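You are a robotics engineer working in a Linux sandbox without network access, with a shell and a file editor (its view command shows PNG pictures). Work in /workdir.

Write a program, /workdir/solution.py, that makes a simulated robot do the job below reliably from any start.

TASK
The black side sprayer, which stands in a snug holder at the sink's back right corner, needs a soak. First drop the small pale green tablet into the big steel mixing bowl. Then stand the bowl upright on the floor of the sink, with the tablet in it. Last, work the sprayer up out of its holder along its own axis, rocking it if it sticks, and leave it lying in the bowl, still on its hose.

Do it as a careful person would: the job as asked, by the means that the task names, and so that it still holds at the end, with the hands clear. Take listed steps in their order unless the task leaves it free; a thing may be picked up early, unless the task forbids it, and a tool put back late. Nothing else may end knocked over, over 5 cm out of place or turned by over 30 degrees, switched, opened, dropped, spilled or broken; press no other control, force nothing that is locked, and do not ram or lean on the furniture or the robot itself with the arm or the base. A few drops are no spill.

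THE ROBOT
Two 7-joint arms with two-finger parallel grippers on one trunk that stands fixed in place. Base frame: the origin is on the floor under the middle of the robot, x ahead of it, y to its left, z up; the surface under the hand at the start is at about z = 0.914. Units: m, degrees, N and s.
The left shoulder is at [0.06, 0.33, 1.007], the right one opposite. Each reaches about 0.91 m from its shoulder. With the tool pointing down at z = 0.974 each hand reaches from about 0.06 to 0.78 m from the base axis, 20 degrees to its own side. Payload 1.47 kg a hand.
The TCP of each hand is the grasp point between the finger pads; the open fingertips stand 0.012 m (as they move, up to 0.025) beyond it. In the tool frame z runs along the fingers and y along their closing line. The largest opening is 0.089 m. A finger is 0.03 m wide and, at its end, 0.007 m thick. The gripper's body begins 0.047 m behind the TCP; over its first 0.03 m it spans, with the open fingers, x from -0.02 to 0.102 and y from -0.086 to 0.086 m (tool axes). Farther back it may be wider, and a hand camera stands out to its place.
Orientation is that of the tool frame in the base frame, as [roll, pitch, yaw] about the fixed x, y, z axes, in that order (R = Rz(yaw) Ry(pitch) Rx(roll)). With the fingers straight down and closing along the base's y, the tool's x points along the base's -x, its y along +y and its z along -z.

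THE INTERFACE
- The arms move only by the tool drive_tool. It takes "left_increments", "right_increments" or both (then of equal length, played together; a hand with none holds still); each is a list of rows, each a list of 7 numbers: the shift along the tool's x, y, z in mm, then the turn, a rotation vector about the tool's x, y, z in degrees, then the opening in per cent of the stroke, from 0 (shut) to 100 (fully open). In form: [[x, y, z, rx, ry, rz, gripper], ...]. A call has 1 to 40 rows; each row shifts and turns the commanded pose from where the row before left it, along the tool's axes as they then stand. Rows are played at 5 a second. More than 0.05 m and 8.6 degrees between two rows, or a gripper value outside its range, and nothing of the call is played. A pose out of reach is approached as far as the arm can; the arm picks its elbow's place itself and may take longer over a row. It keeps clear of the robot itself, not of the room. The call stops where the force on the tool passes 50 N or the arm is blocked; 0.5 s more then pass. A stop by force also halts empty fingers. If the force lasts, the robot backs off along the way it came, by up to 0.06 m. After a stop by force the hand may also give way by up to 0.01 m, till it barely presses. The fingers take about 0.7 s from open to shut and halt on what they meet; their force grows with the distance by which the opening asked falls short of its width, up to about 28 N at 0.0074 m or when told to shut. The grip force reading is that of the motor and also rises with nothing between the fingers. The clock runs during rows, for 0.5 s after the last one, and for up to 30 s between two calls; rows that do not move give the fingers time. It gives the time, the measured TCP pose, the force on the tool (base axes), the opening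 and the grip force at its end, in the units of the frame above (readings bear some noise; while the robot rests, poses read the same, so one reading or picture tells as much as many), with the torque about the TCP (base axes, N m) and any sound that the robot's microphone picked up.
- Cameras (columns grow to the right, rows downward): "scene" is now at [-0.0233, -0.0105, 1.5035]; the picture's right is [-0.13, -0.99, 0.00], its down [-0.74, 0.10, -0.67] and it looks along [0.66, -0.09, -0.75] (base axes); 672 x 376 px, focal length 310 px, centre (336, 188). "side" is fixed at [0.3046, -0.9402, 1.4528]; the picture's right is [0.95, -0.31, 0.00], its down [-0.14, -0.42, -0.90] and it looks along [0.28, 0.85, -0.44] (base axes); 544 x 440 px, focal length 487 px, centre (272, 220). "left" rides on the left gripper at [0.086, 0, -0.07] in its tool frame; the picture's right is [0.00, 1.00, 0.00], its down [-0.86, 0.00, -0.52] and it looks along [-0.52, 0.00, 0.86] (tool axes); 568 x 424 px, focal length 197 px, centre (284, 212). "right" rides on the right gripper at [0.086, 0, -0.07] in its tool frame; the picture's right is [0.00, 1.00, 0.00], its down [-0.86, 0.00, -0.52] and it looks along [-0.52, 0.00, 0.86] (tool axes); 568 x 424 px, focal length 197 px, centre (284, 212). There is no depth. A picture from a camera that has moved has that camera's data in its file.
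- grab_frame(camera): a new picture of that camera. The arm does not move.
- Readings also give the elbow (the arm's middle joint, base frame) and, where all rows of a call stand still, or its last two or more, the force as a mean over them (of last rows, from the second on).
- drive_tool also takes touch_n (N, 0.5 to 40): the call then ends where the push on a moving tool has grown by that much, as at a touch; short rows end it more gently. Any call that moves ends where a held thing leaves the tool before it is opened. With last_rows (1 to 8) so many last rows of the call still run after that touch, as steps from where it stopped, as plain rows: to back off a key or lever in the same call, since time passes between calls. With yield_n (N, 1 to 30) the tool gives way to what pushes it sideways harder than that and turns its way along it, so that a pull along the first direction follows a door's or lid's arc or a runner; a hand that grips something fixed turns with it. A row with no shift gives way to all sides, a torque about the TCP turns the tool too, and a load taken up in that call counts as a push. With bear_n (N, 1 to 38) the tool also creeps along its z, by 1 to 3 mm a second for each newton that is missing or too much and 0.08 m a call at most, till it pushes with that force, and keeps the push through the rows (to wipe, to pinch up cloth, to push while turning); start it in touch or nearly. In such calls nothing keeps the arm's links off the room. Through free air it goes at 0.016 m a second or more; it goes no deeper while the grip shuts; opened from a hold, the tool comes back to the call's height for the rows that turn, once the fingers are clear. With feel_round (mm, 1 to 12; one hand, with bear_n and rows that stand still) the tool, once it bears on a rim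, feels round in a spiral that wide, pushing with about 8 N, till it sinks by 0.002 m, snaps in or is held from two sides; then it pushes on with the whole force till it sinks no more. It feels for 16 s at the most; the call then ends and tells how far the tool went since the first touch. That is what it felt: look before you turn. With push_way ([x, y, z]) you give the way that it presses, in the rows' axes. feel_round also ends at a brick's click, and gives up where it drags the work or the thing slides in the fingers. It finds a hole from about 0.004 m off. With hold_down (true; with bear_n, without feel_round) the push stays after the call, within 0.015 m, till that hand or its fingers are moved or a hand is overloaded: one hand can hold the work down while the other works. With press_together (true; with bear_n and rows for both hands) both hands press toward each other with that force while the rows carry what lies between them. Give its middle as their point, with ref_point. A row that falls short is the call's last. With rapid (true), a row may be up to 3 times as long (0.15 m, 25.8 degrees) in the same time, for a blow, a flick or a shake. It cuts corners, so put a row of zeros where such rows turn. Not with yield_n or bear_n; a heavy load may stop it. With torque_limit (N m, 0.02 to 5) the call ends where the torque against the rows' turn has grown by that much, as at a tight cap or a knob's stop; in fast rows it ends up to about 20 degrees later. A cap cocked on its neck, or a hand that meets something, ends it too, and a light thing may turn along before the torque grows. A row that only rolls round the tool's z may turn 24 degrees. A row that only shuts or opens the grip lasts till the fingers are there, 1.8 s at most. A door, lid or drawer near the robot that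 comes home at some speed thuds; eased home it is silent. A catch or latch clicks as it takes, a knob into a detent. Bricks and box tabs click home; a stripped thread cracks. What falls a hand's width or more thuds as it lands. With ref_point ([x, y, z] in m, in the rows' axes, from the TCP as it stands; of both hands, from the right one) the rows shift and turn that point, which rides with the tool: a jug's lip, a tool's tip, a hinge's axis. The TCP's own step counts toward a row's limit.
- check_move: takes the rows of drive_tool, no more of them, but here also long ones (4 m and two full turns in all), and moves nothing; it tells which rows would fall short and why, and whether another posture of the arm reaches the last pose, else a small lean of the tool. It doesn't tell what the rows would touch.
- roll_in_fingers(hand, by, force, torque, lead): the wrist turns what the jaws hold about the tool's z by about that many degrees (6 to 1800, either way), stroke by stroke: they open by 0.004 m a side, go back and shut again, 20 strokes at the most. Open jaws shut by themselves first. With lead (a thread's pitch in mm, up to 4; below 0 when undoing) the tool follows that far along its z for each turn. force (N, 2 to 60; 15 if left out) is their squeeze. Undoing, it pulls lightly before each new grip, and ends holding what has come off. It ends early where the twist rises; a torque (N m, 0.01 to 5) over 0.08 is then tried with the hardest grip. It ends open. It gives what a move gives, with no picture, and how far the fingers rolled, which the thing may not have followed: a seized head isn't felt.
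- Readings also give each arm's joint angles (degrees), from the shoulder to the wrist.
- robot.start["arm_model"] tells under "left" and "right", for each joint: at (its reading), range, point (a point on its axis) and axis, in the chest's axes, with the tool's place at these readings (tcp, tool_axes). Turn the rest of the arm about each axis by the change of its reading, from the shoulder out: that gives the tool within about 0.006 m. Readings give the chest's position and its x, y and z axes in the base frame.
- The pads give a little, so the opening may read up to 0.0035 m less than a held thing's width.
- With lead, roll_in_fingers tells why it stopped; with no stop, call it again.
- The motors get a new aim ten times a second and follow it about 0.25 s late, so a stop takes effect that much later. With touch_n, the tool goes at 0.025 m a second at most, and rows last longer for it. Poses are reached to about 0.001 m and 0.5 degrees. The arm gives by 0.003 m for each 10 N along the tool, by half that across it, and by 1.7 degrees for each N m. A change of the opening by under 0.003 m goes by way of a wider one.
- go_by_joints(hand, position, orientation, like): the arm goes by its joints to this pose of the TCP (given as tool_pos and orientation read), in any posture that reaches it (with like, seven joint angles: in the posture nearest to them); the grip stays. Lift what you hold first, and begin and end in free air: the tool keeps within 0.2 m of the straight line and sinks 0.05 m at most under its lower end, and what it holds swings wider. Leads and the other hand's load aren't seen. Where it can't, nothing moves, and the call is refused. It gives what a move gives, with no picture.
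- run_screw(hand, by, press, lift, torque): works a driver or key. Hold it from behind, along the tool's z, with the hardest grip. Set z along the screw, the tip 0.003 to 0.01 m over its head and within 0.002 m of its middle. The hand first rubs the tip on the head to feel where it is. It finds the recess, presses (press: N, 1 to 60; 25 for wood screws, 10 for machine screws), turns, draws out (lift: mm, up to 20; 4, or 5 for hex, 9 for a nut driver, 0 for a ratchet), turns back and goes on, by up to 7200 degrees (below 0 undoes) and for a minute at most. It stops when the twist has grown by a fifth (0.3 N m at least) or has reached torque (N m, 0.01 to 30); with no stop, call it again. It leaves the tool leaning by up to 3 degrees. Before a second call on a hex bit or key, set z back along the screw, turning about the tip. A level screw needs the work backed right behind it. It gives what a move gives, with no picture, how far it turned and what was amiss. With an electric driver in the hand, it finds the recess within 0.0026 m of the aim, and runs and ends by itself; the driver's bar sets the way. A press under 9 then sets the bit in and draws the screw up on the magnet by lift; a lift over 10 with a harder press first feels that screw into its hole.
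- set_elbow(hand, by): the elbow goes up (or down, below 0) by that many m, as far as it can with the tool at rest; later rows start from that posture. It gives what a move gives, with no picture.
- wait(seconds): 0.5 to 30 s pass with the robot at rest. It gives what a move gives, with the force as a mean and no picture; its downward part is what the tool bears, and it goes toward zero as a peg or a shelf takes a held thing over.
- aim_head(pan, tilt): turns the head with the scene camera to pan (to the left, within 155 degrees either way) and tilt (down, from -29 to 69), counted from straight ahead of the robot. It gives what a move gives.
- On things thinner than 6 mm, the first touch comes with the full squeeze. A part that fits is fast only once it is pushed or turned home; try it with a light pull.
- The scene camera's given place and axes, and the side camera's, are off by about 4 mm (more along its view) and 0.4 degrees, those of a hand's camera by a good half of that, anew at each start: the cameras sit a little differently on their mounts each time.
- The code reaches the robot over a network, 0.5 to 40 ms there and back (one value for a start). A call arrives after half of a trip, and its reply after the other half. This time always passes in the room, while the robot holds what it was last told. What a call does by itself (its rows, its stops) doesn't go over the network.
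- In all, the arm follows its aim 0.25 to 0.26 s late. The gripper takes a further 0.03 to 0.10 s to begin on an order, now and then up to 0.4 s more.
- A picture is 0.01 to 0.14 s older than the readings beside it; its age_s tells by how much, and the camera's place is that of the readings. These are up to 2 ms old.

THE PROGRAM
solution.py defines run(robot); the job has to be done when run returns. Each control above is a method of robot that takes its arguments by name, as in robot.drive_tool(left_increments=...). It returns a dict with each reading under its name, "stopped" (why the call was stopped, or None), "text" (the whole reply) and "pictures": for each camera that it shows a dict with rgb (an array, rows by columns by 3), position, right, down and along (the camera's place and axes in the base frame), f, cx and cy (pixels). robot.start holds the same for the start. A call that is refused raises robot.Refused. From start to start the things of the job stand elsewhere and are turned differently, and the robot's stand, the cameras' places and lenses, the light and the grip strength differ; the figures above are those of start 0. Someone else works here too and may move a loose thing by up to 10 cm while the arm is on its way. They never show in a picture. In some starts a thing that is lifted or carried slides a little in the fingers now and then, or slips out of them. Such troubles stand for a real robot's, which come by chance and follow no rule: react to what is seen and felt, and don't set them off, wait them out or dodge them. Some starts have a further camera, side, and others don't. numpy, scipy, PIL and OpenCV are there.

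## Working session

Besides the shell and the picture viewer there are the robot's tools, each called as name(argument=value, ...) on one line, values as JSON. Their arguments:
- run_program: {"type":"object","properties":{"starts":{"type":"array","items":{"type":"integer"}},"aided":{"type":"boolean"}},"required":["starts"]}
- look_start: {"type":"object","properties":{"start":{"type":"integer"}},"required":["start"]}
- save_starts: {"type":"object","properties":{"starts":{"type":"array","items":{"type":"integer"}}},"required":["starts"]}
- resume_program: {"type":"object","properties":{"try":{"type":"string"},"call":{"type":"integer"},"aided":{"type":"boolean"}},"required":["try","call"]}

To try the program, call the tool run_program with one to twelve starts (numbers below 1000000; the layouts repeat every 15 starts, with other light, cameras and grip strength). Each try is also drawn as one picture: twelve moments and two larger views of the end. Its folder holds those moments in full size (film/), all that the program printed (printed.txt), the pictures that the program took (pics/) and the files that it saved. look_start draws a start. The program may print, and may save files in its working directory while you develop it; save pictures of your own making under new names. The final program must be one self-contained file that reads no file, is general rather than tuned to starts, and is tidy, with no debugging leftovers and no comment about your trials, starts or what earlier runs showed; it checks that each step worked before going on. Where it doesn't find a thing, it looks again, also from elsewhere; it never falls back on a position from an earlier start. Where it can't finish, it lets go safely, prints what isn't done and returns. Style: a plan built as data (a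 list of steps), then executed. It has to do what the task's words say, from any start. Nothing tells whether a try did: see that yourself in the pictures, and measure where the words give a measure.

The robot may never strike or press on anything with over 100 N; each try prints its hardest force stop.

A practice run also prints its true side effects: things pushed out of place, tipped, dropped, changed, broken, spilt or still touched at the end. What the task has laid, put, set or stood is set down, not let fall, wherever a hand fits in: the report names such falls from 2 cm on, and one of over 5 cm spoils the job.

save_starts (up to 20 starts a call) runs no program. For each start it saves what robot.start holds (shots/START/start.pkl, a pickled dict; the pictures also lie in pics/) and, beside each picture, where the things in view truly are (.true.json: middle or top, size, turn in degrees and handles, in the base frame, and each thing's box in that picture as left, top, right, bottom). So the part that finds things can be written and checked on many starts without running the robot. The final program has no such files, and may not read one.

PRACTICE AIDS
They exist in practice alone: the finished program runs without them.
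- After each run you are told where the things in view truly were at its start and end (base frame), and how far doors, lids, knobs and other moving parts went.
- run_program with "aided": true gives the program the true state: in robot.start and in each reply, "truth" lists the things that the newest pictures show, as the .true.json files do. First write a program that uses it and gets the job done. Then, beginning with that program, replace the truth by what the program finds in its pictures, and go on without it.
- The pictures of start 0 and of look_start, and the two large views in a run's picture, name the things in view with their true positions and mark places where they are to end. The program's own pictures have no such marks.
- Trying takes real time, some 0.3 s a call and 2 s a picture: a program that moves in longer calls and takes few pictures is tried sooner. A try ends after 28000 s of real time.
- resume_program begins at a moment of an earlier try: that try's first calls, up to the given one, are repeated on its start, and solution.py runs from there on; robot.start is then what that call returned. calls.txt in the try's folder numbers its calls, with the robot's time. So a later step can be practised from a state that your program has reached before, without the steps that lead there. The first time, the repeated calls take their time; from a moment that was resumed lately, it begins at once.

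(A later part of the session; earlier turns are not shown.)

View /workdir/v.png

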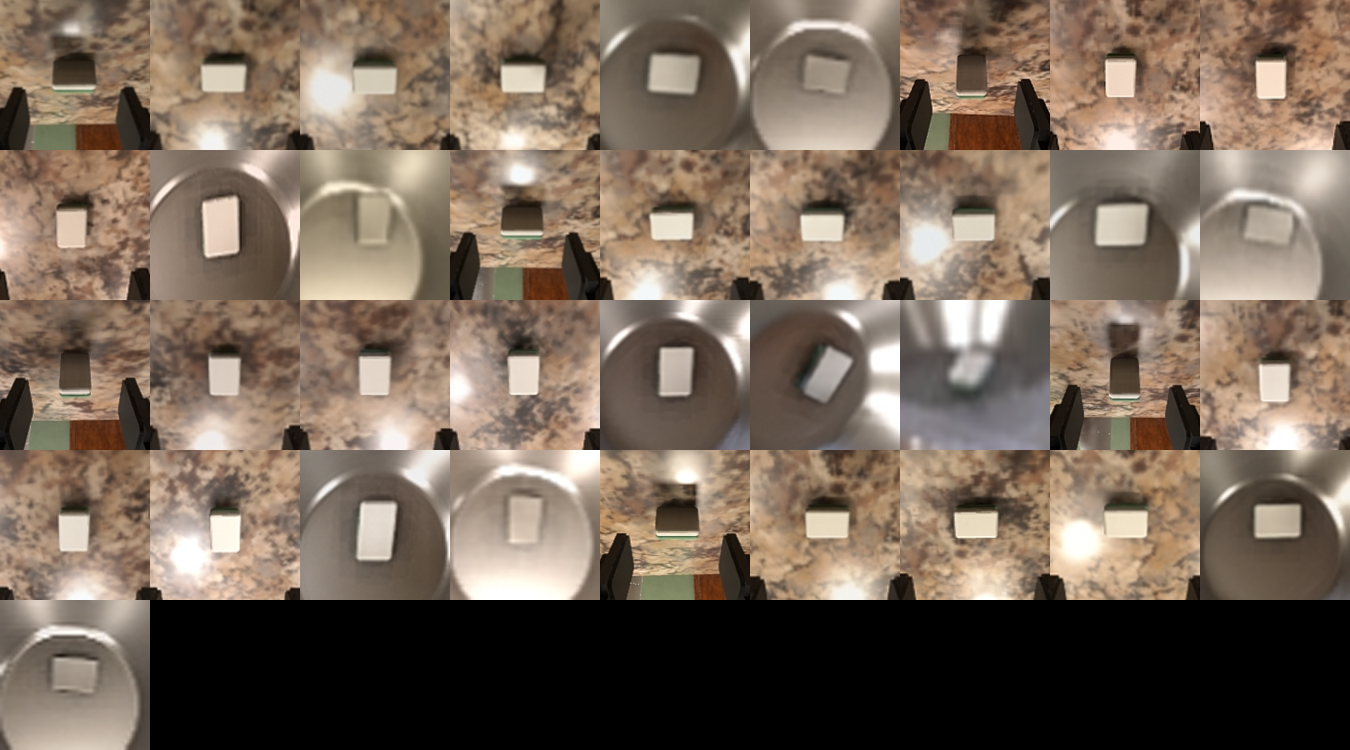

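```bash
cd /workdir; wc -l src/*; cat src/a_head.py src/b_vision.py
```

```text
  136 src/a_head.py
  213 src/b_vision.py
  158 src/c_motion.py
  146 src/d_job.py
  173 src/e_steps.py
  104 src/f_sprayer.py
   66 src/g_plan.py
  996 total
"""Soak the side sprayer: tablet into the bowl, bowl into the sink, sprayer into the bowl.

The job is the list PLAN at the end of this file. Each step acts and is then checked from fresh
pictures and readings; a step that did not work is tried again from whatever is then seen.
Units are m, N and degrees, in the robot's base frame unless said otherwise.
"""
from collections import Counter, namedtuple
from itertools import chain, dropwhile

import cv2
import numpy as np
from scipy import ndimage, optimize
from scipy.spatial.transform import Rotation, Slerp

UP = np.array([0.0, 0.0, 1.0])

# Sizes of the furniture and of the things.
COUNTER_Z = 0.914
SINK_Z = COUNTER_Z - 0.219
# The sink's own frame: origin amid its floor, x toward the wall, y to the left.
SINK_FRONT, SINK_BACK, SINK_RIGHT, SINK_LEFT = -0.212, 0.238, -0.392, 0.400
SINK_FLANGE = 0.026
COUNTER_FRONT, COUNTER_BACK, COUNTER_RIGHT = -0.28, 0.33, -1.25
# The tap's spout, its pillar with the lever, and the sprayer's holder, as boxes in the sink's frame.
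FIXTURES = np.array([[(0.07, -0.03, 1.12), (0.30, 0.03, 1.21)],
                     [(0.23, -0.10, 0.90), (0.31, 0.03, 1.21)],
                     [(0.23, -0.35, 0.90), (0.31, -0.28, 1.09)]])
# The wall cabinets with their end shelves, to either side of the window.
CABINETS = np.array([[(0.10, -3.0, 1.31), (0.5, -0.42, 3.0)],
                     [(0.10, 0.42, 1.31), (0.5, 3.0, 3.0)]])
TABLET_SIZE = (0.034, 0.024, 0.015)
BOWL_HEIGHT, BOWL_LIP, BOWL_WALL = 0.124, 0.129, 0.118
BOWL_WALL_LEAN = 12.0
BOWL_FLOOR = 0.004
# The bowl's outside: (height over its foot, radius).
BOWL_PROFILE = np.array([(0.0, 0.05), (0.02, 0.08), (0.05, 0.102), (0.085, 0.114), (BOWL_HEIGHT, BOWL_LIP)])
# The sprayer in its holder: (height over the counter, radius).
SPRAYER_PROFILE = np.array([(0.002, 0.024), (0.008, 0.023), (0.016, 0.016), (0.044, 0.014),
                            (0.052, 0.0165), (0.102, 0.0165), (0.108, 0.014), (0.130, 0.014)])
HANDLE_Z = COUNTER_Z + 0.080

# The gripper as balls in the tool's frame: (x, y, z, radius).
GRIPPER = np.array([(0, 0.034, -0.012, 0.016), (0, -0.034, -0.012, 0.016), (0, 0.056, -0.06, 0.028),
                    (0, -0.056, -0.06, 0.028), (0.088, 0, -0.08, 0.033), (0, 0, -0.11, 0.048),
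                    (0, 0, -0.17, 0.048), (0, 0, -0.24, 0.06)])
# From this height of the tool on, the fingers pass over the bowl on the counter.
TRAVEL_Z = COUNTER_Z + 0.2
# The bowl is carried this far over what it could stand on.
LIFT = UP * 0.028


# ---------------------------------------------------------------- geometry

def unit(vector):
    return np.asarray(vector, float) / np.linalg.norm(vector)


def level(heading):
    """The level unit vector with this heading."""
    return np.array([np.cos(np.radians(heading)), np.sin(np.radians(heading)), 0.0])


def heading_of(vector):
    return float(np.degrees(np.arctan2(vector[1], vector[0])))


def wrap(angle):
    return (angle + 180.0) % 360.0 - 180.0


def at_height(point, z):
    return np.array([point[0], point[1], z], float)


def apart(a, b):
    """Level distance between two points."""
    return float(np.hypot(a[0] - b[0], a[1] - b[1]))


def tool_axes(heading, lean=0.0, roll=0.0):
    """Fingers down with the camera opposite to the heading, leant toward the heading, then rolled."""
    return Rotation.from_euler("ZYZ", [heading, 180.0 - lean, roll], degrees=True).as_matrix()


class Pose(namedtuple("Pose", "position axes")):
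    """A pose of the tool; the columns of axes are its x, y and z."""

    def shifted(self, offset):
        return Pose(self.position + offset, self.axes)

    def back(self, distance):
        return self.shifted(-distance * self.axes[:, 2])

    def back_to(self, z):
        """Drawn back along the fingers up to this height."""
        return self.back(max(z - self.position[2], 0.0) / max(-self.axes[2, 2], 0.5))

    def turned(self, about, angle, pivot):
        turn = Rotation.from_rotvec(unit(about) * angle, degrees=True).as_matrix()
        return Pose(pivot + turn @ (self.position - pivot), turn @ self.axes)

    def toward(self, other, share):
        turn = Rotation.from_matrix(self.axes.T @ other.axes).as_rotvec()
        return Pose(self.position + share * (other.position - self.position),
                    self.axes @ Rotation.from_rotvec(share * turn).as_matrix())

    def angle_to(self, other):
        return np.degrees(Rotation.from_matrix(self.axes.T @ other.axes).magnitude())


class Sink(namedtuple("Sink", "x y yaw")):
    """Where the sink is."""

    def point(self, x, y, z):
        return np.array([self.x, self.y, z]) + level(self.yaw) * x + level(self.yaw + 90) * y

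    def local(self, point):
        offset = np.asarray(point, float) - [self.x, self.y, 0.0]
        return offset @ level(self.yaw), offset @ level(self.yaw + 90)

    def distance_to(self, boxes, point):
        local = np.stack([*self.local(point), point[..., 2]], axis=-1)
        return np.min([np.linalg.norm(local - np.clip(local, low, high), axis=-1) for low, high in boxes], axis=0)

    def holds(self, point, margin=0.0):
        x, y = self.local(point)
        return ((x > SINK_FRONT + margin) & (x < SINK_BACK - margin)
                & (y > SINK_RIGHT + margin) & (y < SINK_LEFT - margin))

    def borders(self, point):
        """Whether the point is over the counter to the right of the sink or in front of it."""
        x, y = self.local(point)
        return ((x > COUNTER_FRONT - 0.02) & (x < COUNTER_BACK) & (y > COUNTER_RIGHT) & (y < SINK_LEFT)
                & ~self.holds(point))


# ---------------------------------------------------------------- seeing

class Picture:
    """A picture with its camera."""

    def __init__(self, data, from_hand=False):
        self.rgb = np.asarray(data["rgb"], np.float32)
        self.position = np.asarray(data["position"], float)
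        self.axes = np.array([data["right"], data["down"], data["along"]], float)
        self.focal = float(data["f"])
        self.centre = np.array([data["cx"], data["cy"]], float) - 0.5
        self.shade = np.log(self.rgb + 12.0)
        self.black = self.rgb.max(axis=2) < 0.42 * np.median(self.rgb.max(axis=2))
        self.gripper = np.zeros(self.black.shape, np.float32)
        if from_hand:
            fingers_row, body_row = (int(self.centre[1] + self.focal * slope) for slope in (0.07, 0.70))
            solid = ndimage.binary_opening(self.black[fingers_row:], np.ones((7, 7)))
            self.gripper[fingers_row:] = ndimage.binary_dilation(solid, np.ones((9, 9)))
            self.gripper[body_row:] = 1

    def pixels(self, points):
        local = (np.asarray(points, float) - self.position) @ self.axes.T
        depth = local[..., 2:]
        pixels = self.centre + self.focal * local[..., :2] / np.maximum(depth, 0.01)
        return np.where(depth > 0.01, pixels, -1e3).astype(np.float32)

    def rays(self, pixels):
        flat = (np.asarray(pixels, float) - self.centre) / self.focal
        return flat @ self.axes[:2] + self.axes[2]

    def on_plane(self, pixels, z):
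        rays = self.rays(pixels)
        return self.position + rays * (z - self.position[2]) / np.minimum(rays[..., 2:], -1e-3)

    def sample(self, image, points):
        """The image's values at a 2-D array of points, and which of these are in view."""
        pixels = self.pixels(points)
        seen = cv2.remap(1 - self.gripper, pixels, None, cv2.INTER_LINEAR) > 0.99
        return cv2.remap(image, pixels, None, cv2.INTER_LINEAR, borderMode=cv2.BORDER_REPLICATE), seen


def level_grid(centre, half_x, half_y, cell, yaw=0.0):
    """A level grid of points round the centre; its first index runs along the heading yaw."""
    xs, ys = (np.arange(-round(half / cell), round(half / cell) + 1) * cell for half in (half_x, half_y))
    return np.asarray(centre, float) + xs[:, None, None] * level(yaw) + ys[None, :, None] * level(yaw + 90)


def slopes(image, blur):
    """The image's slopes along its first and its second index."""
    image = cv2.GaussianBlur(image, (0, 0), blur)
    return cv2.Sobel(image, cv2.CV_32F, 0, 1) / 8, cv2.Sobel(image, cv2.CV_32F, 1, 0) / 8


def mottling(picture):
    """Near 1 on speckled stone, near 0 on plain steel and along clean edges."""
    down, across = slopes(picture.shade.mean(axis=2), 1.0)
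    a, b, c = (cv2.GaussianBlur(v, (0, 0), 2.0) for v in (down * down, down * across, across * across))
    weakest = np.sqrt(np.maximum((a + c) / 2 - np.hypot((a - c) / 2, b), 0))
    return np.clip((weakest - 0.005) / 0.012, 0, 1).astype(np.float32)


def find_sink(picture):
    """Fit the sink's straight edges, its plain inside and the stone to its right. Gives (Sink, score)."""
    cell = 0.005
    mottled = mottling(picture)
    front, right = SINK_FRONT - SINK_FLANGE, SINK_RIGHT - SINK_FLANGE

    def box_mean(image, x0, x1, y0, y1):
        size = [2 * round((high - low) / cell / 2) + 1 for low, high in ((y0, y1), (x0, x1))]
        shift = np.float32([[1, 0, -(y0 + y1) / 2 / cell], [0, 1, -(x0 + x1) / 2 / cell]])
        return cv2.warpAffine(cv2.blur(image, size), shift, image.shape[::-1])

    def straight_edges(grid):
        shade, seen = picture.sample(picture.shade, grid)
        runs = (cv2.blur(slope, size) for slope, size in zip(slopes(shade, 0.7), ((25, 1), (1, 25))))
        strengths = (np.linalg.norm(run, axis=2) * seen for run in runs)
        return [strength / (strength + 0.08) for strength in strengths]

    def best_at(yaw):
        grid = level_grid([0.6, 0.3, COUNTER_Z], 0.7, 1.0, cell, yaw)
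        along, across = straight_edges(grid)
        floor_along, floor_across = straight_edges(grid + UP * (SINK_Z - COUNTER_Z))
        stone, seen = picture.sample(mottled, grid)
        edges = [box_mean(along, x, x, SINK_RIGHT, 0.2) for x in (front, SINK_FRONT, SINK_BACK)]
        edges += [box_mean(across, front, SINK_BACK, y, y) for y in (right, SINK_RIGHT)]
        edges += [box_mean(floor_along, SINK_BACK, SINK_BACK, -0.3, SINK_LEFT),
                  box_mean(floor_across, 0.0, SINK_BACK, SINK_LEFT, SINK_LEFT)]
        plain, stone = (1 - stone) * seen, stone * seen
        areas = [box_mean(plain, SINK_FRONT + 0.03, SINK_BACK - 0.06, SINK_RIGHT, SINK_LEFT),
                 box_mean(plain, SINK_FRONT, SINK_BACK, SINK_RIGHT, SINK_RIGHT + 0.1),
                 box_mean(stone, front, SINK_BACK, right - 0.1, right)]
        score = np.mean(edges, axis=0) * np.prod(areas, axis=0) ** 0.5
        index = np.unravel_index(np.nanargmax(score), score.shape)
        return Sink(*grid[index][:2], yaw), float(score[index])

    rough = max(map(best_at, np.arange(-24.0, 25.0, 3.0)), key=lambda fit: fit[1])[0]
    return max(map(best_at, rough.yaw + np.arange(-2.0, 2.1, 0.5)), key=lambda fit: fit[1])


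def find_bowl(picture, near, reach, allowed):
    """Fit the lip of an upright bowl whose foot is level with a point and within reach of it.

    The lip is a round edge with colder colours inside than outside. Gives the foot's middle and a score.
    """
    cell = 0.002 if reach < 0.3 else 0.004
    outer = BOWL_LIP + 0.021
    grid = level_grid(near + UP * BOWL_HEIGHT, reach + outer, reach + outer, cell)
    shade, seen = picture.sample(picture.shade, grid)
    seen = seen.astype(np.float32)
    offsets = level_grid([0, 0, 0], outer, outer, cell)
    radius, angle = np.hypot(offsets[..., 0], offsets[..., 1]), np.arctan2(offsets[..., 1], offsets[..., 0])

    ring = sum(weight * np.exp(-0.5 * ((radius - r) / 0.0023) ** 2)
               for r, weight in ((BOWL_LIP, 1.0), (BOWL_WALL, 0.3)))
    ring /= ring.sum()
    dx, dy = slopes(shade, 0.9)
    xx, xy, yy = ((a * b).sum(axis=2) * seen for a, b in ((dx, dx), (dx, dy), (dy, dy)))
    norm = xx + yy + 0.02 ** 2
    edge = (cv2.filter2D((xx - yy) / norm, -1, ring * np.cos(2 * angle))
            + cv2.filter2D(2 * xy / norm, -1, ring * np.sin(2 * angle)))

    def warmth_in(region):
        share = cv2.filter2D(seen, -1, region / region.sum())
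        warmth = cv2.filter2D((shade[..., 0] - shade[..., 2]) * seen, -1, region / region.sum())
        return warmth / np.maximum(share, 0.01), share

    colder = 0
    for twelfth in range(12):
        sector = np.floor(angle / np.pi * 6) % 12 == twelfth
        inside, inside_seen = warmth_in(sector & (np.abs(radius - BOWL_LIP + 0.012) < 0.009))
        outside, outside_seen = warmth_in(sector & (np.abs(radius - BOWL_LIP - 0.012) < 0.009))
        colder += np.clip((outside - inside) / 0.09, -1, 1) * np.minimum(inside_seen, outside_seen) / 12

    score = np.sqrt(np.maximum(edge, 0) * np.maximum(colder, 0)) / np.maximum(cv2.filter2D(seen, -1, ring), 0.65)
    score *= allowed(grid) & (np.hypot(grid[..., 0] - near[0], grid[..., 1] - near[1]) < reach)
    index = np.unravel_index(score.argmax(), score.shape)
    return at_height(grid[index], near[2]), float(score[index])


Tablet = namedtuple("Tablet", "place yaw misfit")


def find_green_tablets(picture, floor_z):
    """Pale green patches of about the tablet's size, taken to lie at floor_z."""
    red, green, blue = np.moveaxis(cv2.GaussianBlur(picture.shade, (0, 0), 0.7), 2, 0)
    greenness = green - np.maximum(0.7 * red + 0.3 * blue, 0.3 * red + 0.7 * blue)
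    labels, _ = ndimage.label(greenness > 0.11)
    usual = np.median(green)
    for label, box in enumerate(ndimage.find_objects(labels), 1):
        patch = labels[box] == label
        if patch.sum() < 10:
            continue
        patch &= greenness[box] > 0.55 * np.percentile(greenness[box][patch], 80)
        pixels = np.argwhere(patch)[:, ::-1] + [box[1].start, box[0].start]
        corners = (pixels[:, None] + [(-0.4, 0), (0.4, 0), (0, -0.4), (0, 0.4)]).reshape(-1, 2)
        points = picture.on_plane(corners, floor_z + TABLET_SIZE[2] - 0.002)[:, :2]
        middle, sides, yaw = cv2.minAreaRect((points * 1000).astype(np.float32))
        if sides[0] < sides[1]:
            sides, yaw = sides[::-1], yaw + 90
        size_error = np.abs(np.log(np.maximum(sides, 1) / 1000 / TABLET_SIZE[:2])).max()
        too_dark = max(0.0, usual - 0.1 - np.median(green[box][patch]))
        too_vivid = max(0.0, np.median((green - np.minimum(red, blue))[box][patch]) - 0.6)
        misfit = float(size_error + min(2 * too_dark + 2 * too_vivid, 0.35))
        if misfit < 0.8:
            yield Tablet(at_height(np.array(middle) / 1000, floor_z), yaw, misfit)


def outline_contrast(picture, feet, band):
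    """How much darker than beside it the picture is in the outline of a sprayer standing at each foot."""
    heights = np.linspace(SPRAYER_PROFILE[0, 0], SPRAYER_PROFILE[-1, 0], 33)
    radii = np.interp(heights, *SPRAYER_PROFILE.T)
    toward = (feet - picture.position) * [1, 1, 0]
    toward = (toward / np.linalg.norm(toward, axis=1, keepdims=True))[:, None]
    aside = np.cross(toward, UP)
    arc = np.radians(np.linspace(-60, 60, 9))[:, None]
    outward = np.concatenate([aside + 0 * radii[:, None], -aside + 0 * radii[:, None],
                              aside * np.sin(arc) - toward * np.cos(arc)], axis=1)
    radii = np.r_[radii, radii, np.full(len(arc), radii[0])][:, None]
    axis = feet[:, None] + np.r_[heights, heights, np.zeros(len(arc))][:, None] * UP
    grey = picture.shade.mean(axis=2)
    inner, outer = (picture.sample(grey, axis + outward * (radii + step))[0] for step in (-band, band))
    return np.clip(outer - inner, -0.7, 0.7).mean(axis=1)


def find_standing_sprayer(picture, near, reach):
    """Fit the outline of the sprayer in its holder. Gives its foot and the outline's contrast."""
    foot = at_height(near, COUNTER_Z)
    for half, cell, band in ((reach, 0.003, 0.006), (0.012, 0.0007, 0.002)):
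        feet = level_grid(foot, half, half, cell).reshape(-1, 3)
        score = outline_contrast(picture, feet, band)
        foot = feet[score >= score.max() - 0.01].mean(axis=0)
    return foot, float(outline_contrast(picture, foot[None], 0.005)[0])


def crossing(sight_lines):
    """The point nearest to all lines, each given by two of its points."""
    across = [np.eye(3) - np.outer(unit(b - a), unit(b - a)) for a, b in sight_lines]
    return np.linalg.lstsq(sum(across), sum(matrix @ a for matrix, (a, _) in zip(across, sight_lines)), rcond=None)[0]


def sprayer_lies_in(picture, bowl):
    """Whether a picture from above shows a long black body within the bowl's lip."""
    grid = level_grid(bowl + UP * BOWL_HEIGHT / 2, 0.2, 0.2, 0.002)
    black, seen = picture.sample(picture.black.astype(np.float32), grid)
    body = ndimage.binary_opening(ndimage.binary_closing((black > 0.5) & seen, iterations=3), iterations=3)
    labels, count = ndimage.label(body)
    for label in range(1, count + 1):
        middle, sides, _ = cv2.minAreaRect(grid[labels == label][:, :2].astype(np.float32))
        if max(sides) > 0.10 and apart(middle, bowl) < 0.09:
            return True
    return False
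```

```bash
cd /workdir; cat src/c_motion.py src/d_job.py
```

```text
# ---------------------------------------------------------------- moving

class Setback(Exception):
    """Something did not go as meant, so the step has to start over."""


class Arm:
    """One arm with its gripper and its camera."""

    def __init__(self, robot, name):
        self.robot, self.name = robot, name
        self.side = 1.0 if name == "left" else -1.0
        self.reply = robot.start
        self.shoulder = robot.start["chest position"] + np.dot([0.06, 0.33 * self.side, 0], robot.start["chest axes"])
        self.sink = None
        self.opening = 100.0
        self.load = None
        self.resting_pose = None
        self.tucked_toward = None

    def reading(self, key):
        return np.array(self.reply[f"{self.name}_{key}"], float)

    @property
    def pose(self):
        turn = Rotation.from_euler("xyz", self.reading("orientation"), degrees=True)
        return Pose(self.reading("tool_pos"), turn.as_matrix())

    def look(self):
        return Picture(self.robot.grab_frame(camera=self.name)["pictures"][self.name], from_hand=True)

    def looks(self):
        """A picture from here and, if more are asked for, from a little nearer to the robot and aside."""
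        yield self.look()
        here = self.pose
        for side in (140, -140):
            self.move(here.shifted(0.08 * level(self.heading_to(here.position) + side) + UP * 0.04))
            yield self.look()

    def heading_to(self, point):
        return heading_of(point - self.shoulder)

    def can_take(self, pose, stretch=0.632):
        """Whether the wrist is then within the arm's reach and clear of the wall cabinets."""
        wrist = pose.back(0.247).position
        along = (wrist - self.shoulder) @ pose.axes[:, 2]
        across = np.linalg.norm(wrist - self.shoulder - along * pose.axes[:, 2])
        return (0.17 < np.hypot(along, across - 0.076) < stretch
                and (self.sink is None or self.sink.distance_to(CABINETS, wrist) > 0.08))

    def leant(self, pose):
        """A pose with the fingers down, leant outward as little as the arm needs to take it."""
        if pose.axes[2, 2] > -0.5:
            return pose
        about = level(self.heading_to(pose.position) - 90)
        return next(filter(self.can_take, (pose.turned(about, angle, pose.position) for angle in range(0, 60, 2))), pose)

    def nearly_takes(self, pose):
        leant = self.leant(pose)
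        return self.can_take(leant) and leant.angle_to(pose) < 9

    def way_through(self, poses):
        """Straight lines from the present pose through the given ones, in short pieces that the arm can take."""
        way = [self.pose]
        for goal in map(self.leant, poses):
            start = way[-1]
            pieces = int(np.linalg.norm(goal.position - start.position) / 0.03) + 1
            way += [self.leant(start.toward(goal, piece / pieces)) for piece in range(1, pieces + 1)]
        return way

    def rows(self, poses, step, turn):
        """Rows from the present pose through the given ones; fast ones ease in and out."""
        poses = self.way_through(poses)
        points = np.array([pose.position for pose in poses])
        turns = Rotation.from_matrix([pose.axes for pose in poses])
        lengths = np.maximum(np.linalg.norm(np.diff(points, axis=0), axis=1) / step,
                             np.degrees((turns[:-1].inv() * turns[1:]).magnitude()) / turn)
        marks = np.r_[0, np.cumsum(lengths + 1e-6)]
        ramp = 3 if step > 0.008 else 1
        index = np.arange(np.ceil(marks[-1]) + ramp - 1) + 1
        shares = np.minimum(ramp, np.minimum(index, index[::-1]))
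        times = np.minimum(np.r_[0, np.cumsum(shares)] / shares.sum(), 1) * marks[-1]
        points = np.stack([np.interp(times, marks, column) for column in points.T], axis=1)
        turns = Slerp(marks, turns)(times)
        into_tool = turns[:-1].inv()
        return np.c_[into_tool.apply(np.diff(points, axis=0)) * 1000,
                     (into_tool * turns[1:]).as_rotvec(degrees=True), np.full(len(shares), self.opening)].tolist()

    def still_rows(self, count):
        return [[0.0] * 6 + [self.opening]] * count

    def drive(self, rows, **options):
        """Play the rows. Gives the reason if they were stopped, and notices a lost load."""
        for first in range(0, len(rows), 40):
            self.reply = self.robot.drive_tool(**{f"{self.name}_increments": rows[first:first + 40]}, **options)
            if self.load and self.reading("width") < 0.003:
                lost, self.load = self.load, None
                raise Setback(f"the {lost} slipped out of the fingers")
            if self.reply["stopped"]:
                break
        return self.reply["stopped"]

    def move(self, *poses, step=0.04, turn=7.0):
        """Go through free air; if that fails, back off a little."""
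        self.tucked_toward = None
        start = self.pose
        stopped = self.drive(self.rows(poses, step, turn) + self.still_rows(1))
        if np.linalg.norm(self.pose.position - poses[-1].position) > (0.008 if stopped else 0.02):
            gone = np.linalg.norm(self.pose.position - start.position)
            self.feel(self.pose.toward(start, 0.04 / max(gone, 0.04)), 10.0)
            raise Setback(f"the {self.name} hand did not arrive ({stopped})")

    def feel(self, pose, force, step=0.005):
        """Go slowly till the push grows by this force. Tells whether the way ended early."""
        self.tucked_toward = None
        return bool(self.drive(self.rows([pose], step, 3.0), touch_n=force))

    def rest(self, count=4):
        """Hold still for some rows. Gives the mean force on the tool."""
        self.drive(self.still_rows(count))
        return self.reading("contact_force")

    def swing(self, pose, like):
        """Go by the joints to the pose, in the posture nearest to the given one."""
        self.tucked_toward = None
        self.reply = self.robot.go_by_joints(
            hand=self.name, position=pose.position.tolist(), like=[float(angle) for angle in like],
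            orientation=Rotation.from_matrix(pose.axes).as_euler("xyz", degrees=True).tolist())
        if np.linalg.norm(self.pose.position - pose.position) > 0.02:
            raise Setback(f"the {self.name} arm did not arrive ({self.reply['stopped']})")

    def tuck(self, heading):
        """Draw the hand in, high over the counter, with the arm turned to this heading."""
        first = [self.heading_to(self.pose.position)] if self.tucked_toward is None else []
        for toward in (*first, heading):
            if toward != self.tucked_toward:
                position = at_height(self.shoulder + 0.29 * level(toward), COUNTER_Z + 0.335)
                self.swing(Pose(position, tool_axes(toward, 0, 180)), [-self.side * toward, -24, 0, 92, 0, 112, 0])
                self.tucked_toward = toward

    def park(self):
        self.tuck(self.side * 49.0)

    def grip(self, thing, thinnest, thickest):
        self.opening = 0.0
        self.rest(2)
        if not thinnest < self.reading("width") < thickest:
            raise Setback(f"the fingers missed the {thing}")
        self.load, self.resting_pose = thing, self.pose

    def open(self, opening):
        self.opening, self.load = float(opening), None
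        self.rest(2)

    def raise_elbow(self):
        self.reply = self.robot.set_elbow(hand=self.name, by=0.15)


# ---------------------------------------------------------------- what is known of the room

HEAD_VIEWS = [(0, 45), (-30, 45), (25, 45), (-10, 58), (45, 45)]


class Job:
    """The robot, and where the things were last seen."""

    def __init__(self, robot):
        self.robot = robot
        self.left, self.right = self.arms = Arm(robot, "left"), Arm(robot, "right")
        self.arm = self.right
        self.sink = self.bowl = self.tablet = self.holder = None
        self.bowl_inspected = self.tablet_in_bowl = self.sprayer_in_bowl = False
        self.not_tablets = []

    def choose_arm(self, arm):
        """Work with this arm, and get the other one out of its way."""
        if arm is not self.arm:
            self.arm.park()
        self.arm = arm
        return arm

    def nearer_arm(self, *points):
        return min(self.arms, key=lambda arm: max(apart(point, arm.shoulder) for point in points))

    def high_over(self, point):
        """The point at the travelling height, or in front of it where the spout is in the way."""
        x, y = self.sink.local(point)
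        return self.sink.point(min(x, -0.09) if abs(y) < 0.22 else x, y, TRAVEL_Z)

    def view_of(self, point):
        """A pose from which the working hand looks down on the point."""
        position = self.high_over(point)
        lean = min(200 * apart(position, point), 15)
        return Pose(position, tool_axes(self.arm.heading_to(position), lean, 180))

    def back_out(self):
        """Draw the working hand back along its fingers, then up to the travelling height."""
        arm = self.arm
        if arm.pose.position[2] < TRAVEL_Z - 0.01:
            clear = arm.pose.back(0.06).back_to(SINK_Z + BOWL_HEIGHT + 0.04)
            high = Pose(self.high_over(clear.position), clear.axes)
            arm.move(clear, high, step=0.025)

    def head_pictures(self):
        for arm in self.arms:
            arm.park()
        for pan, tilt in HEAD_VIEWS:
            self.robot.aim_head(pan=pan, tilt=tilt)
            yield Picture(self.robot.grab_frame(camera="scene")["pictures"]["scene"])

    def hand_pictures(self):
        for x, y in ((-0.1, -0.85), (-0.1, -0.55), (0.1, -0.6), (0.08, -0.85), (-0.08, -0.2), (-0.08, 0.2)):
            point = self.sink.point(x, y, COUNTER_Z)
            arm = self.choose_arm(self.left if self.sink.holds(point) else self.right)
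            arm.tuck(arm.heading_to(point))
            arm.move(self.view_of(point))
            yield arm.look()

    def search(self, thing, spot):
        """Look from one place after the other till spot finds the thing."""
        if not any(map(spot, self.head_pictures())) and not any(map(spot, self.hand_pictures())):
            raise Setback(f"the {thing} is nowhere to be seen")

    def spot_bowl(self, picture, near=None, reach=0.16):
        """Look for the bowl near a point, or else all over the counter and the sink."""
        def may_stand_at(points):
            if points[0, 0, 2] < COUNTER_Z:
                return self.sink.holds(points, BOWL_LIP - 0.025)
            return self.sink.borders(points)

        regions = [(near, reach)] if near is not None else [(self.sink.point(0, -0.75, COUNTER_Z), 0.5),
                                                            (self.sink.point(0, 0, SINK_Z), 0.32)]
        place, score = max((find_bowl(picture, *region, may_stand_at) for region in regions), key=lambda fit: fit[1])
        as_expected = near is not None and apart(place, near) < 0.025
        found = score > (0.33 if as_expected else 0.46)
        if found:
            self.bowl = place
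        return found

    def spot_tablet(self, picture, near=None):
        """Look for the tablet in the bowl, on the counter and in the sink."""
        floors = [(self.bowl[2] + BOWL_FLOOR, lambda place: apart(place, self.bowl) < 0.08),
                  (COUNTER_Z, self.sink.borders), (SINK_Z, self.sink.holds)]
        for floor_z, covers in floors:
            found = [tablet for tablet in find_green_tablets(picture, floor_z)
                     if covers(tablet.place) and (near is None or np.linalg.norm(tablet.place - near) < 0.16)
                     and all(apart(tablet.place, place) > 0.03 for place in self.not_tablets)]
            if found:
                self.tablet = min(found, key=lambda tablet: tablet.misfit)
                self.tablet_in_bowl = floor_z == floors[0][0]
                return True
        return False

    def clearance(self, pose):
        """The gripper's least distance from the furniture and the bowl."""
        balls = pose.position + GRIPPER[:, :3] @ pose.axes.T
        (x, y), z = self.sink.local(balls), balls[:, 2]
        to_wall = np.min([x - SINK_FRONT, SINK_BACK - 0.02 - x, y - SINK_RIGHT, SINK_LEFT - y], axis=0)
        gaps = [np.hypot(np.maximum(to_wall, 0), np.maximum(z - COUNTER_Z, 0)), z - SINK_Z, COUNTER_BACK - x]
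        gaps.append(self.sink.distance_to(FIXTURES, balls))
        from_bowl = np.linalg.norm((balls - self.bowl)[:, :2], axis=1)
        gaps += [np.hypot(from_bowl - radius, z - self.bowl[2] - height) for height, radius in BOWL_PROFILE]
        return float(np.min(np.array(gaps) - GRIPPER[:, 3]))

    def best_grasp(self, choices):
        """Of (cost, pose) pairs, the cheapest pose that the arm reaches with a free way in."""
        arm, rated = self.arm, []
        for cost, pose in choices:
            twist = abs(wrap(heading_of(pose.axes[:, 0]) - arm.heading_to(pose.position)))
            lifted = pose.shifted(LIFT)
            if twist < 150 and arm.nearly_takes(pose) and arm.nearly_takes(lifted):
                gap = min(self.clearance(pose.back_to(z)) for z in np.linspace(pose.position[2], TRAVEL_Z, 8))
                if gap > 0:
                    strain = pose.angle_to(arm.pose) / 150 + lifted.angle_to(arm.leant(lifted)) / 4
                    rated.append((cost + 100 * max(0.0, 0.035 - gap) + strain, pose))
        if not rated:
            raise Setback("there is no room for the hand")
        return min(rated, key=lambda choice: choice[0])[1]

    def close_in(self, thing, grasp_now, spot, stops, slack):
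        """Bring the open hand to a grasp, looking again at each stop; rise and aim anew if the thing has moved."""
        arm = self.arm
        for _ in range(5):
            grasp = grasp_now()
            arm.move(grasp.back_to(TRAVEL_Z))
            if not spot(arm.look()):
                return False
            aimed, grasp = grasp, grasp_now()
            if apart(aimed.position, grasp.position) > 0.03 or aimed.angle_to(grasp) > 25:
                continue
            for stop in stops:
                if arm.feel(grasp.back(stop), 4.0) or not spot(arm.look()):
                    break
                aimed, grasp = grasp, grasp_now()
                if apart(aimed.position, grasp.position) > slack:
                    break
            else:
                arm.feel(grasp, 4.0)
                if np.linalg.norm(arm.pose.position - grasp.position) < 0.006:
                    return True
            arm.move(arm.pose.back_to(TRAVEL_Z), step=0.02)
        raise Setback(f"the hand could not get round the {thing}")
```

```bash
cd /workdir; cat src/e_steps.py src/f_sprayer.py src/g_plan.py
```

```text
# ---------------------------------------------------------------- looking round

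def locate_sink(job):
    if job.sink is None:
        fits = map(find_sink, job.head_pictures())
        job.sink = job.left.sink = job.right.sink = next((sink for sink, score in fits if score > 0.27), None)
    if job.sink is None:
        raise Setback("the sink is nowhere to be seen")


def locate_bowl(job):
    job.search("bowl", job.spot_bowl)


def hover_over_bowl(job):
    """Bring the working hand over the bowl as it now stands. Gives a picture from there."""
    arm = job.arm
    if arm.tucked_toward is not None:
        arm.tuck(arm.heading_to(job.bowl))
    for _ in range(4):
        aimed = job.bowl
        arm.move(job.view_of(aimed), step=0.03)
        for picture in arm.looks():
            if job.spot_bowl(picture, aimed):
                break
        else:
            break
        if apart(job.bowl, aimed) < 0.04:
            return picture
    raise Setback("the bowl is not where it was seen")


def inspect_bowl(job):
    """See that the bowl stands upright, and what is in it."""
    job.choose_arm(job.left if job.bowl[2] == SINK_Z else job.right)
    picture = hover_over_bowl(job)
    job.sprayer_in_bowl = sprayer_lies_in(picture, job.bowl)
    if not job.sprayer_in_bowl:
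        job.tablet_in_bowl = False
        any(job.spot_tablet(view, job.bowl) for view in chain([picture], job.arm.looks()))
    job.bowl_inspected = True


def park_hands(job):
    job.back_out()
    for arm in job.arms:
        arm.park()


def hands_are_clear(job):
    return all(arm.load is None and arm.tucked_toward is not None for arm in job.arms)


# ---------------------------------------------------------------- the tablet

def tablet_grasps(tablet):
    """Grasps with the fingertips just over the floor; those square to the tablet and upright cost least."""
    for turn in range(0, 360, 30):
        for lean in (0, 8, 16, 24, 32, 40, -8, -16, -24):
            axes = tool_axes(tablet.yaw + turn, lean, 180)
            height = 0.003 + 0.024 * abs(axes[2, 2]) + 0.015 * abs(axes[2, 0])
            position = at_height(tablet.place - 0.018 * axes[:, 2], tablet.place[2] + height)
            yield abs(lean) / 30 + (1.5 if turn % 90 else 0.0), Pose(position, axes)


def pick_up_tablet(job):
    if job.arm.load:
        return
    job.search("tablet", job.spot_tablet)
    if job.tablet_in_bowl:
        return
    arm = job.choose_arm(job.nearer_arm(job.tablet.place, job.bowl))
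    arm.tuck(arm.heading_to(job.tablet.place))
    arm.opening = 65.0
    if not job.close_in("tablet", lambda: job.best_grasp(tablet_grasps(job.tablet)),
                        lambda picture: job.spot_tablet(picture, job.tablet.place), stops=(0.09, 0.03), slack=0.012):
        job.not_tablets.append(job.tablet.place)
        raise Setback("the tablet is not where it seemed to be")
    arm.grip("tablet", 0.010, 0.045)
    arm.move(arm.pose.back_to(TRAVEL_Z), step=0.025)


def put_tablet_in_bowl(job):
    """Set it down beside the middle of the bowl's floor, which the sprayer's head will need."""
    arm = job.arm
    if not arm.load:
        return
    hover_over_bowl(job)
    heading = arm.heading_to(job.bowl)
    floor = Pose(job.bowl + UP * BOWL_FLOOR + level(heading) * 0.024, tool_axes(heading, 20, 180)).back(0.029)
    arm.move(floor.shifted(UP * (BOWL_HEIGHT + 0.01)))
    if not arm.feel(floor.shifted(UP * 0.02), 3.0):
        arm.feel(floor.shifted(-UP * 0.005), 3.0, step=0.003)
    if arm.pose.position[2] > floor.position[2] + 0.018:
        raise Setback("the hand touched something before the bowl's floor")
    arm.move(arm.pose.shifted(UP * 0.003))
    arm.open(55)
    arm.move(floor.shifted(UP * (BOWL_HEIGHT + 0.01)), step=0.025)


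# ---------------------------------------------------------------- the bowl

def rim_grasp(arm, bowl, heading):
    """The fingers astride the wall, on the side from which the heading points to the bowl's middle."""
    position = bowl - level(heading) * (BOWL_LIP - 0.007) + UP * (BOWL_HEIGHT - 0.024)
    return Pose(position, tool_axes(heading, BOWL_WALL_LEAN, 90 * arm.side))


def bowl_hangs_well(arm):
    """Whether the lip is deep between the pads and the bowl's weight twists the hand."""
    return arm.reading("width") > 0.011 and arm.side * arm.reading("torque") @ arm.pose.axes[:, 0] > 0.2


def lift_bowl(job, arm):
    if arm.load:
        return
    job.choose_arm(arm).tuck(arm.heading_to(job.bowl))
    arm.opening = 65.0

    def grasp_now():
        return job.best_grasp((abs(turn) / 40, rim_grasp(arm, job.bowl, arm.heading_to(job.bowl) + turn))
                              for turn in range(-120, 121, 15))

    if not job.close_in("bowl's rim", grasp_now,
                        lambda picture: job.spot_bowl(picture, job.bowl), stops=(0.06,), slack=0.022):
        raise Setback("the bowl is not where it was seen")
    arm.grip("bowl", 0.004, 0.03)
    arm.move(arm.pose.shifted(LIFT), step=0.01)


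def carry_bowl(job, way, heading):
    """Carry the bowl just over these places and stand it on the last, or sooner if the hold fails."""
    arm = job.arm
    while way and bowl_hangs_well(arm):
        place, *way = way
        arm.move(rim_grasp(arm, place + LIFT, heading), step=0.02, turn=4.0)
        job.bowl = at_height(place, SINK_Z if job.sink.holds(place) else COUNTER_Z)
        arm.resting_pose = rim_grasp(arm, job.bowl, heading)
    if not arm.feel(arm.resting_pose.shifted(-UP * 0.02), 3.0 if bowl_hangs_well(arm) else 5.0, step=0.003):
        raise Setback("the bowl found no floor")
    arm.open(55)
    job.back_out()
    if way:
        raise Setback("the bowl did not hang well in the fingers")


def left_hand_reaches_bowl(job):
    arm = job.left
    return not job.right.load and arm.can_take(rim_grasp(arm, job.bowl + LIFT, arm.heading_to(job.bowl)))


def hand_bowl_over(job):
    """If only the right hand reaches the bowl, it stands the bowl next to the sink for the left one."""
    if not job.left.load and not left_hand_reaches_bowl(job):
        spot = job.sink.point(-0.07, SINK_RIGHT - 0.16, COUNTER_Z)
        lift_bowl(job, job.right)
        carry_bowl(job, [spot], job.right.heading_to(spot))


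def stand_bowl_in_sink(job):
    """The spot is off the drain, and far enough from the holder for the hose to come in flat."""
    lift_bowl(job, job.left)
    way = [(SINK_RIGHT - 0.08, COUNTER_Z), (SINK_RIGHT + 0.18, COUNTER_Z), (SINK_RIGHT + 0.22, SINK_Z), (0.04, SINK_Z)]
    way = [job.sink.point(-0.025, y, z) for y, z in way]
    carry_bowl(job, way if job.bowl[2] > SINK_Z else way[-1:], job.sink.yaw - 55)


def bowl_stands_in_sink(job):
    """Whether it stands on the sink's floor where the sprayer can be laid into it."""
    x, y = job.sink.local(job.bowl)
    return job.bowl[2] == SINK_Z and job.left.load != "bowl" and x < 0.02 and -0.02 < y < 0.11


# ---------------------------------------------------------------- the sprayer

GRIP_LEAN = 75.0


def spot_standing_sprayer(job, picture, near, reach):
    foot, contrast = find_standing_sprayer(picture, near, reach)
    if contrast > 0.45:
        job.holder = foot
    return contrast > 0.45


def handle_grasp(job):
    """The fingertips round the handle, well off the trigger, with the camera hanging over the sink."""
    return Pose(at_height(job.holder - level(job.sink.yaw) * 0.004, HANDLE_Z), tool_axes(job.sink.yaw, GRIP_LEAN))


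def grip_sprayer(job):
    arm = job.choose_arm(job.left)
    if arm.load:
        return
    corner = job.sink.point(SINK_BACK, SINK_RIGHT + 0.05, COUNTER_Z)
    if not any(spot_standing_sprayer(job, picture, corner, 0.09) for picture in job.head_pictures()):
        raise Setback("the sprayer is not seen in its holder")
    heading = arm.heading_to(job.holder)
    arm.tuck(heading)
    grasp = handle_grasp(job)
    arm.swing(grasp.back(0.14).shifted(UP * 0.06), [-heading - 45, 25, 55, 105, -150, 25, -45])
    arm.open(75)
    sight_lines = []
    for view in (grasp.back(0.10).shifted(grasp.axes[:, 1] * 0.09), grasp.back(0.06)):
        arm.move(view)
        picture = arm.look()
        if not spot_standing_sprayer(job, picture, job.holder, 0.04):
            raise Setback("the hand does not see the sprayer")
        sight_lines.append((at_height(picture.position, COUNTER_Z), job.holder))
    job.holder = crossing(sight_lines)
    grasp = handle_grasp(job)
    arm.move(grasp.back(0.055))
    arm.feel(grasp, 5.0)
    if np.linalg.norm(arm.pose.position - grasp.position) > 0.007:
        raise Setback("the hand did not get round the sprayer")
    arm.grip("sprayer", 0.028, 0.042)


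def work_sprayer_out(job):
    """Draw it up along its axis in short pulls, giving way to side forces and rocking it where it sticks."""
    arm = job.arm
    upright = arm.pose.axes
    for _ in range(24):
        if arm.pose.position[2] > HANDLE_Z + 0.05:
            return
        side_force = arm.rest() * [1, 1, 0]
        eased = Pose(arm.pose.position + side_force * 0.0002, upright)
        if np.linalg.norm(side_force) > 4.0:
            arm.move(eased)
        elif arm.feel(eased.shifted(UP * 0.02), 12.0, step=0.003):
            stuck, mouth = arm.pose, job.holder + UP * 0.03
            arm.move(*(stuck.turned(level(heading), 3.0, mouth) for heading in (0, 180, 90, 270)), stuck,
                     step=0.002, turn=1.5)
    arm.open(75)
    raise Setback("the sprayer stays stuck in its holder")


def carry_sprayer_over_bowl(job):
    """Draw hose by lifting, then tip the sprayer over in an arc, so that the hose always pulls along it."""
    arm, sink = job.arm, job.sink
    if arm.pose.axes[2, 2] > -0.5:
        heading = heading_of(arm.pose.axes[:, 2])
        arm.move(Pose(job.holder + UP * 0.44 - level(heading) * 0.10, tool_axes(heading, 88)),
                 Pose(sink.point(0.0, -0.22, COUNTER_Z + 0.38), tool_axes(heading, 75, -35)), step=0.02, turn=5.0)
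        arm.move(Pose(sink.point(-0.08, -0.14, COUNTER_Z + 0.20), tool_axes(sink.yaw, 35, -95)), step=0.02, turn=5.0)
        arm.raise_elbow()
    arm.move(laying_pose(job).shifted(UP * 0.17), step=0.02, turn=5.0)
    arm.resting_pose = laying_pose(job)


def laying_pose(job):
    """The sprayer across the bowl's middle, head first and on its side, with the hose toward the holder."""
    along = heading_of(job.bowl - job.holder)
    pose = Pose(job.bowl + UP * 0.08 + level(along) * 0.02, tool_axes(along, -30))
    return pose.turned(pose.axes[:, 0], -22, pose.position)


def lay_sprayer_in_bowl(job):
    """Lower it till the bowl bears it: a tug of the hose also ends a move, but the next one goes on."""
    arm = job.arm
    for height in (0.17, 0.11):
        arm.move(laying_pose(job).shifted(UP * height), step=0.012, turn=5.0)
        if not job.spot_bowl(arm.look(), job.bowl):
            raise Setback("the bowl is not where it was seen")
    lying = laying_pose(job)
    arm.move(lying.shifted(UP * 0.10), step=0.012)
    for _ in range(8):
        before = arm.pose.position[2]
        arm.feel(lying.shifted(-UP * 0.03), 4.0, step=0.003)
        if before - 0.004 < arm.pose.position[2] < lying.position[2] + 0.015:
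            break
    if arm.pose.position[2] > lying.position[2] + 0.025:
        raise Setback("the sprayer touched something before the bowl's floor")
    arm.open(70)
    job.back_out()


# ---------------------------------------------------------------- the plan

Step = namedtuple("Step", "goal actions is_done")

PLAN = [
    Step("find the sink and the bowl",
         [locate_sink, locate_bowl, inspect_bowl],
         lambda job: job.bowl_inspected),
    Step("drop the tablet into the bowl",
         [pick_up_tablet, put_tablet_in_bowl, inspect_bowl],
         lambda job: job.tablet_in_bowl),
    Step("stand the bowl in the sink",
         [hand_bowl_over, stand_bowl_in_sink, inspect_bowl],
         bowl_stands_in_sink),
    Step("lay the sprayer in the bowl",
         [grip_sprayer, work_sprayer_out, carry_sprayer_over_bowl, lay_sprayer_in_bowl, inspect_bowl],
         lambda job: job.sprayer_in_bowl),
    Step("take the hands clear",
         [park_hands],
         hands_are_clear),
]
ATTEMPTS_PER_STEP = 5


def attempt(job, actions):
    """Carry out the actions. After a setback with empty hands, the room has to be looked at afresh."""
    try:
        for action in actions:
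            action(job)
    except (Setback, job.robot.Refused) as trouble:
        print(f"Setback: {trouble}")
        job.bowl_inspected &= job.arm.load is not None


def free_hand(job):
    """Get an empty hand out of wherever a setback has left it."""
    if not job.arm.load and job.arm.pose.position[2] < TRAVEL_Z - 0.01:
        job.arm.open(65)
        job.back_out()


def set_load_down(job):
    arm = job.arm
    if arm.load:
        arm.move(arm.resting_pose.back_to(arm.pose.position[2]), step=0.02, turn=4.0)
        arm.feel(arm.resting_pose, 6.0, step=0.004)
        arm.open(65)


def run(robot):
    job = Job(robot)
    attempts = Counter()
    while True:
        remaining = list(dropwhile(lambda step: step.is_done(job), PLAN))
        if not remaining:
            print("The sprayer lies in the bowl in the sink, with the tablet.")
            return
        step = remaining[0]
        attempts[step.goal] += 1
        if attempts[step.goal] > ATTEMPTS_PER_STEP * (3 if step is PLAN[0] else 1):
            break
        print(f"Step: {step.goal}")
        attempt(job, [free_hand, *step.actions])
    attempt(job, [set_load_down])
    attempt(job, [free_hand, park_hands])
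    print("Not done: " + "; ".join(step.goal for step in remaining[:-1]))
```

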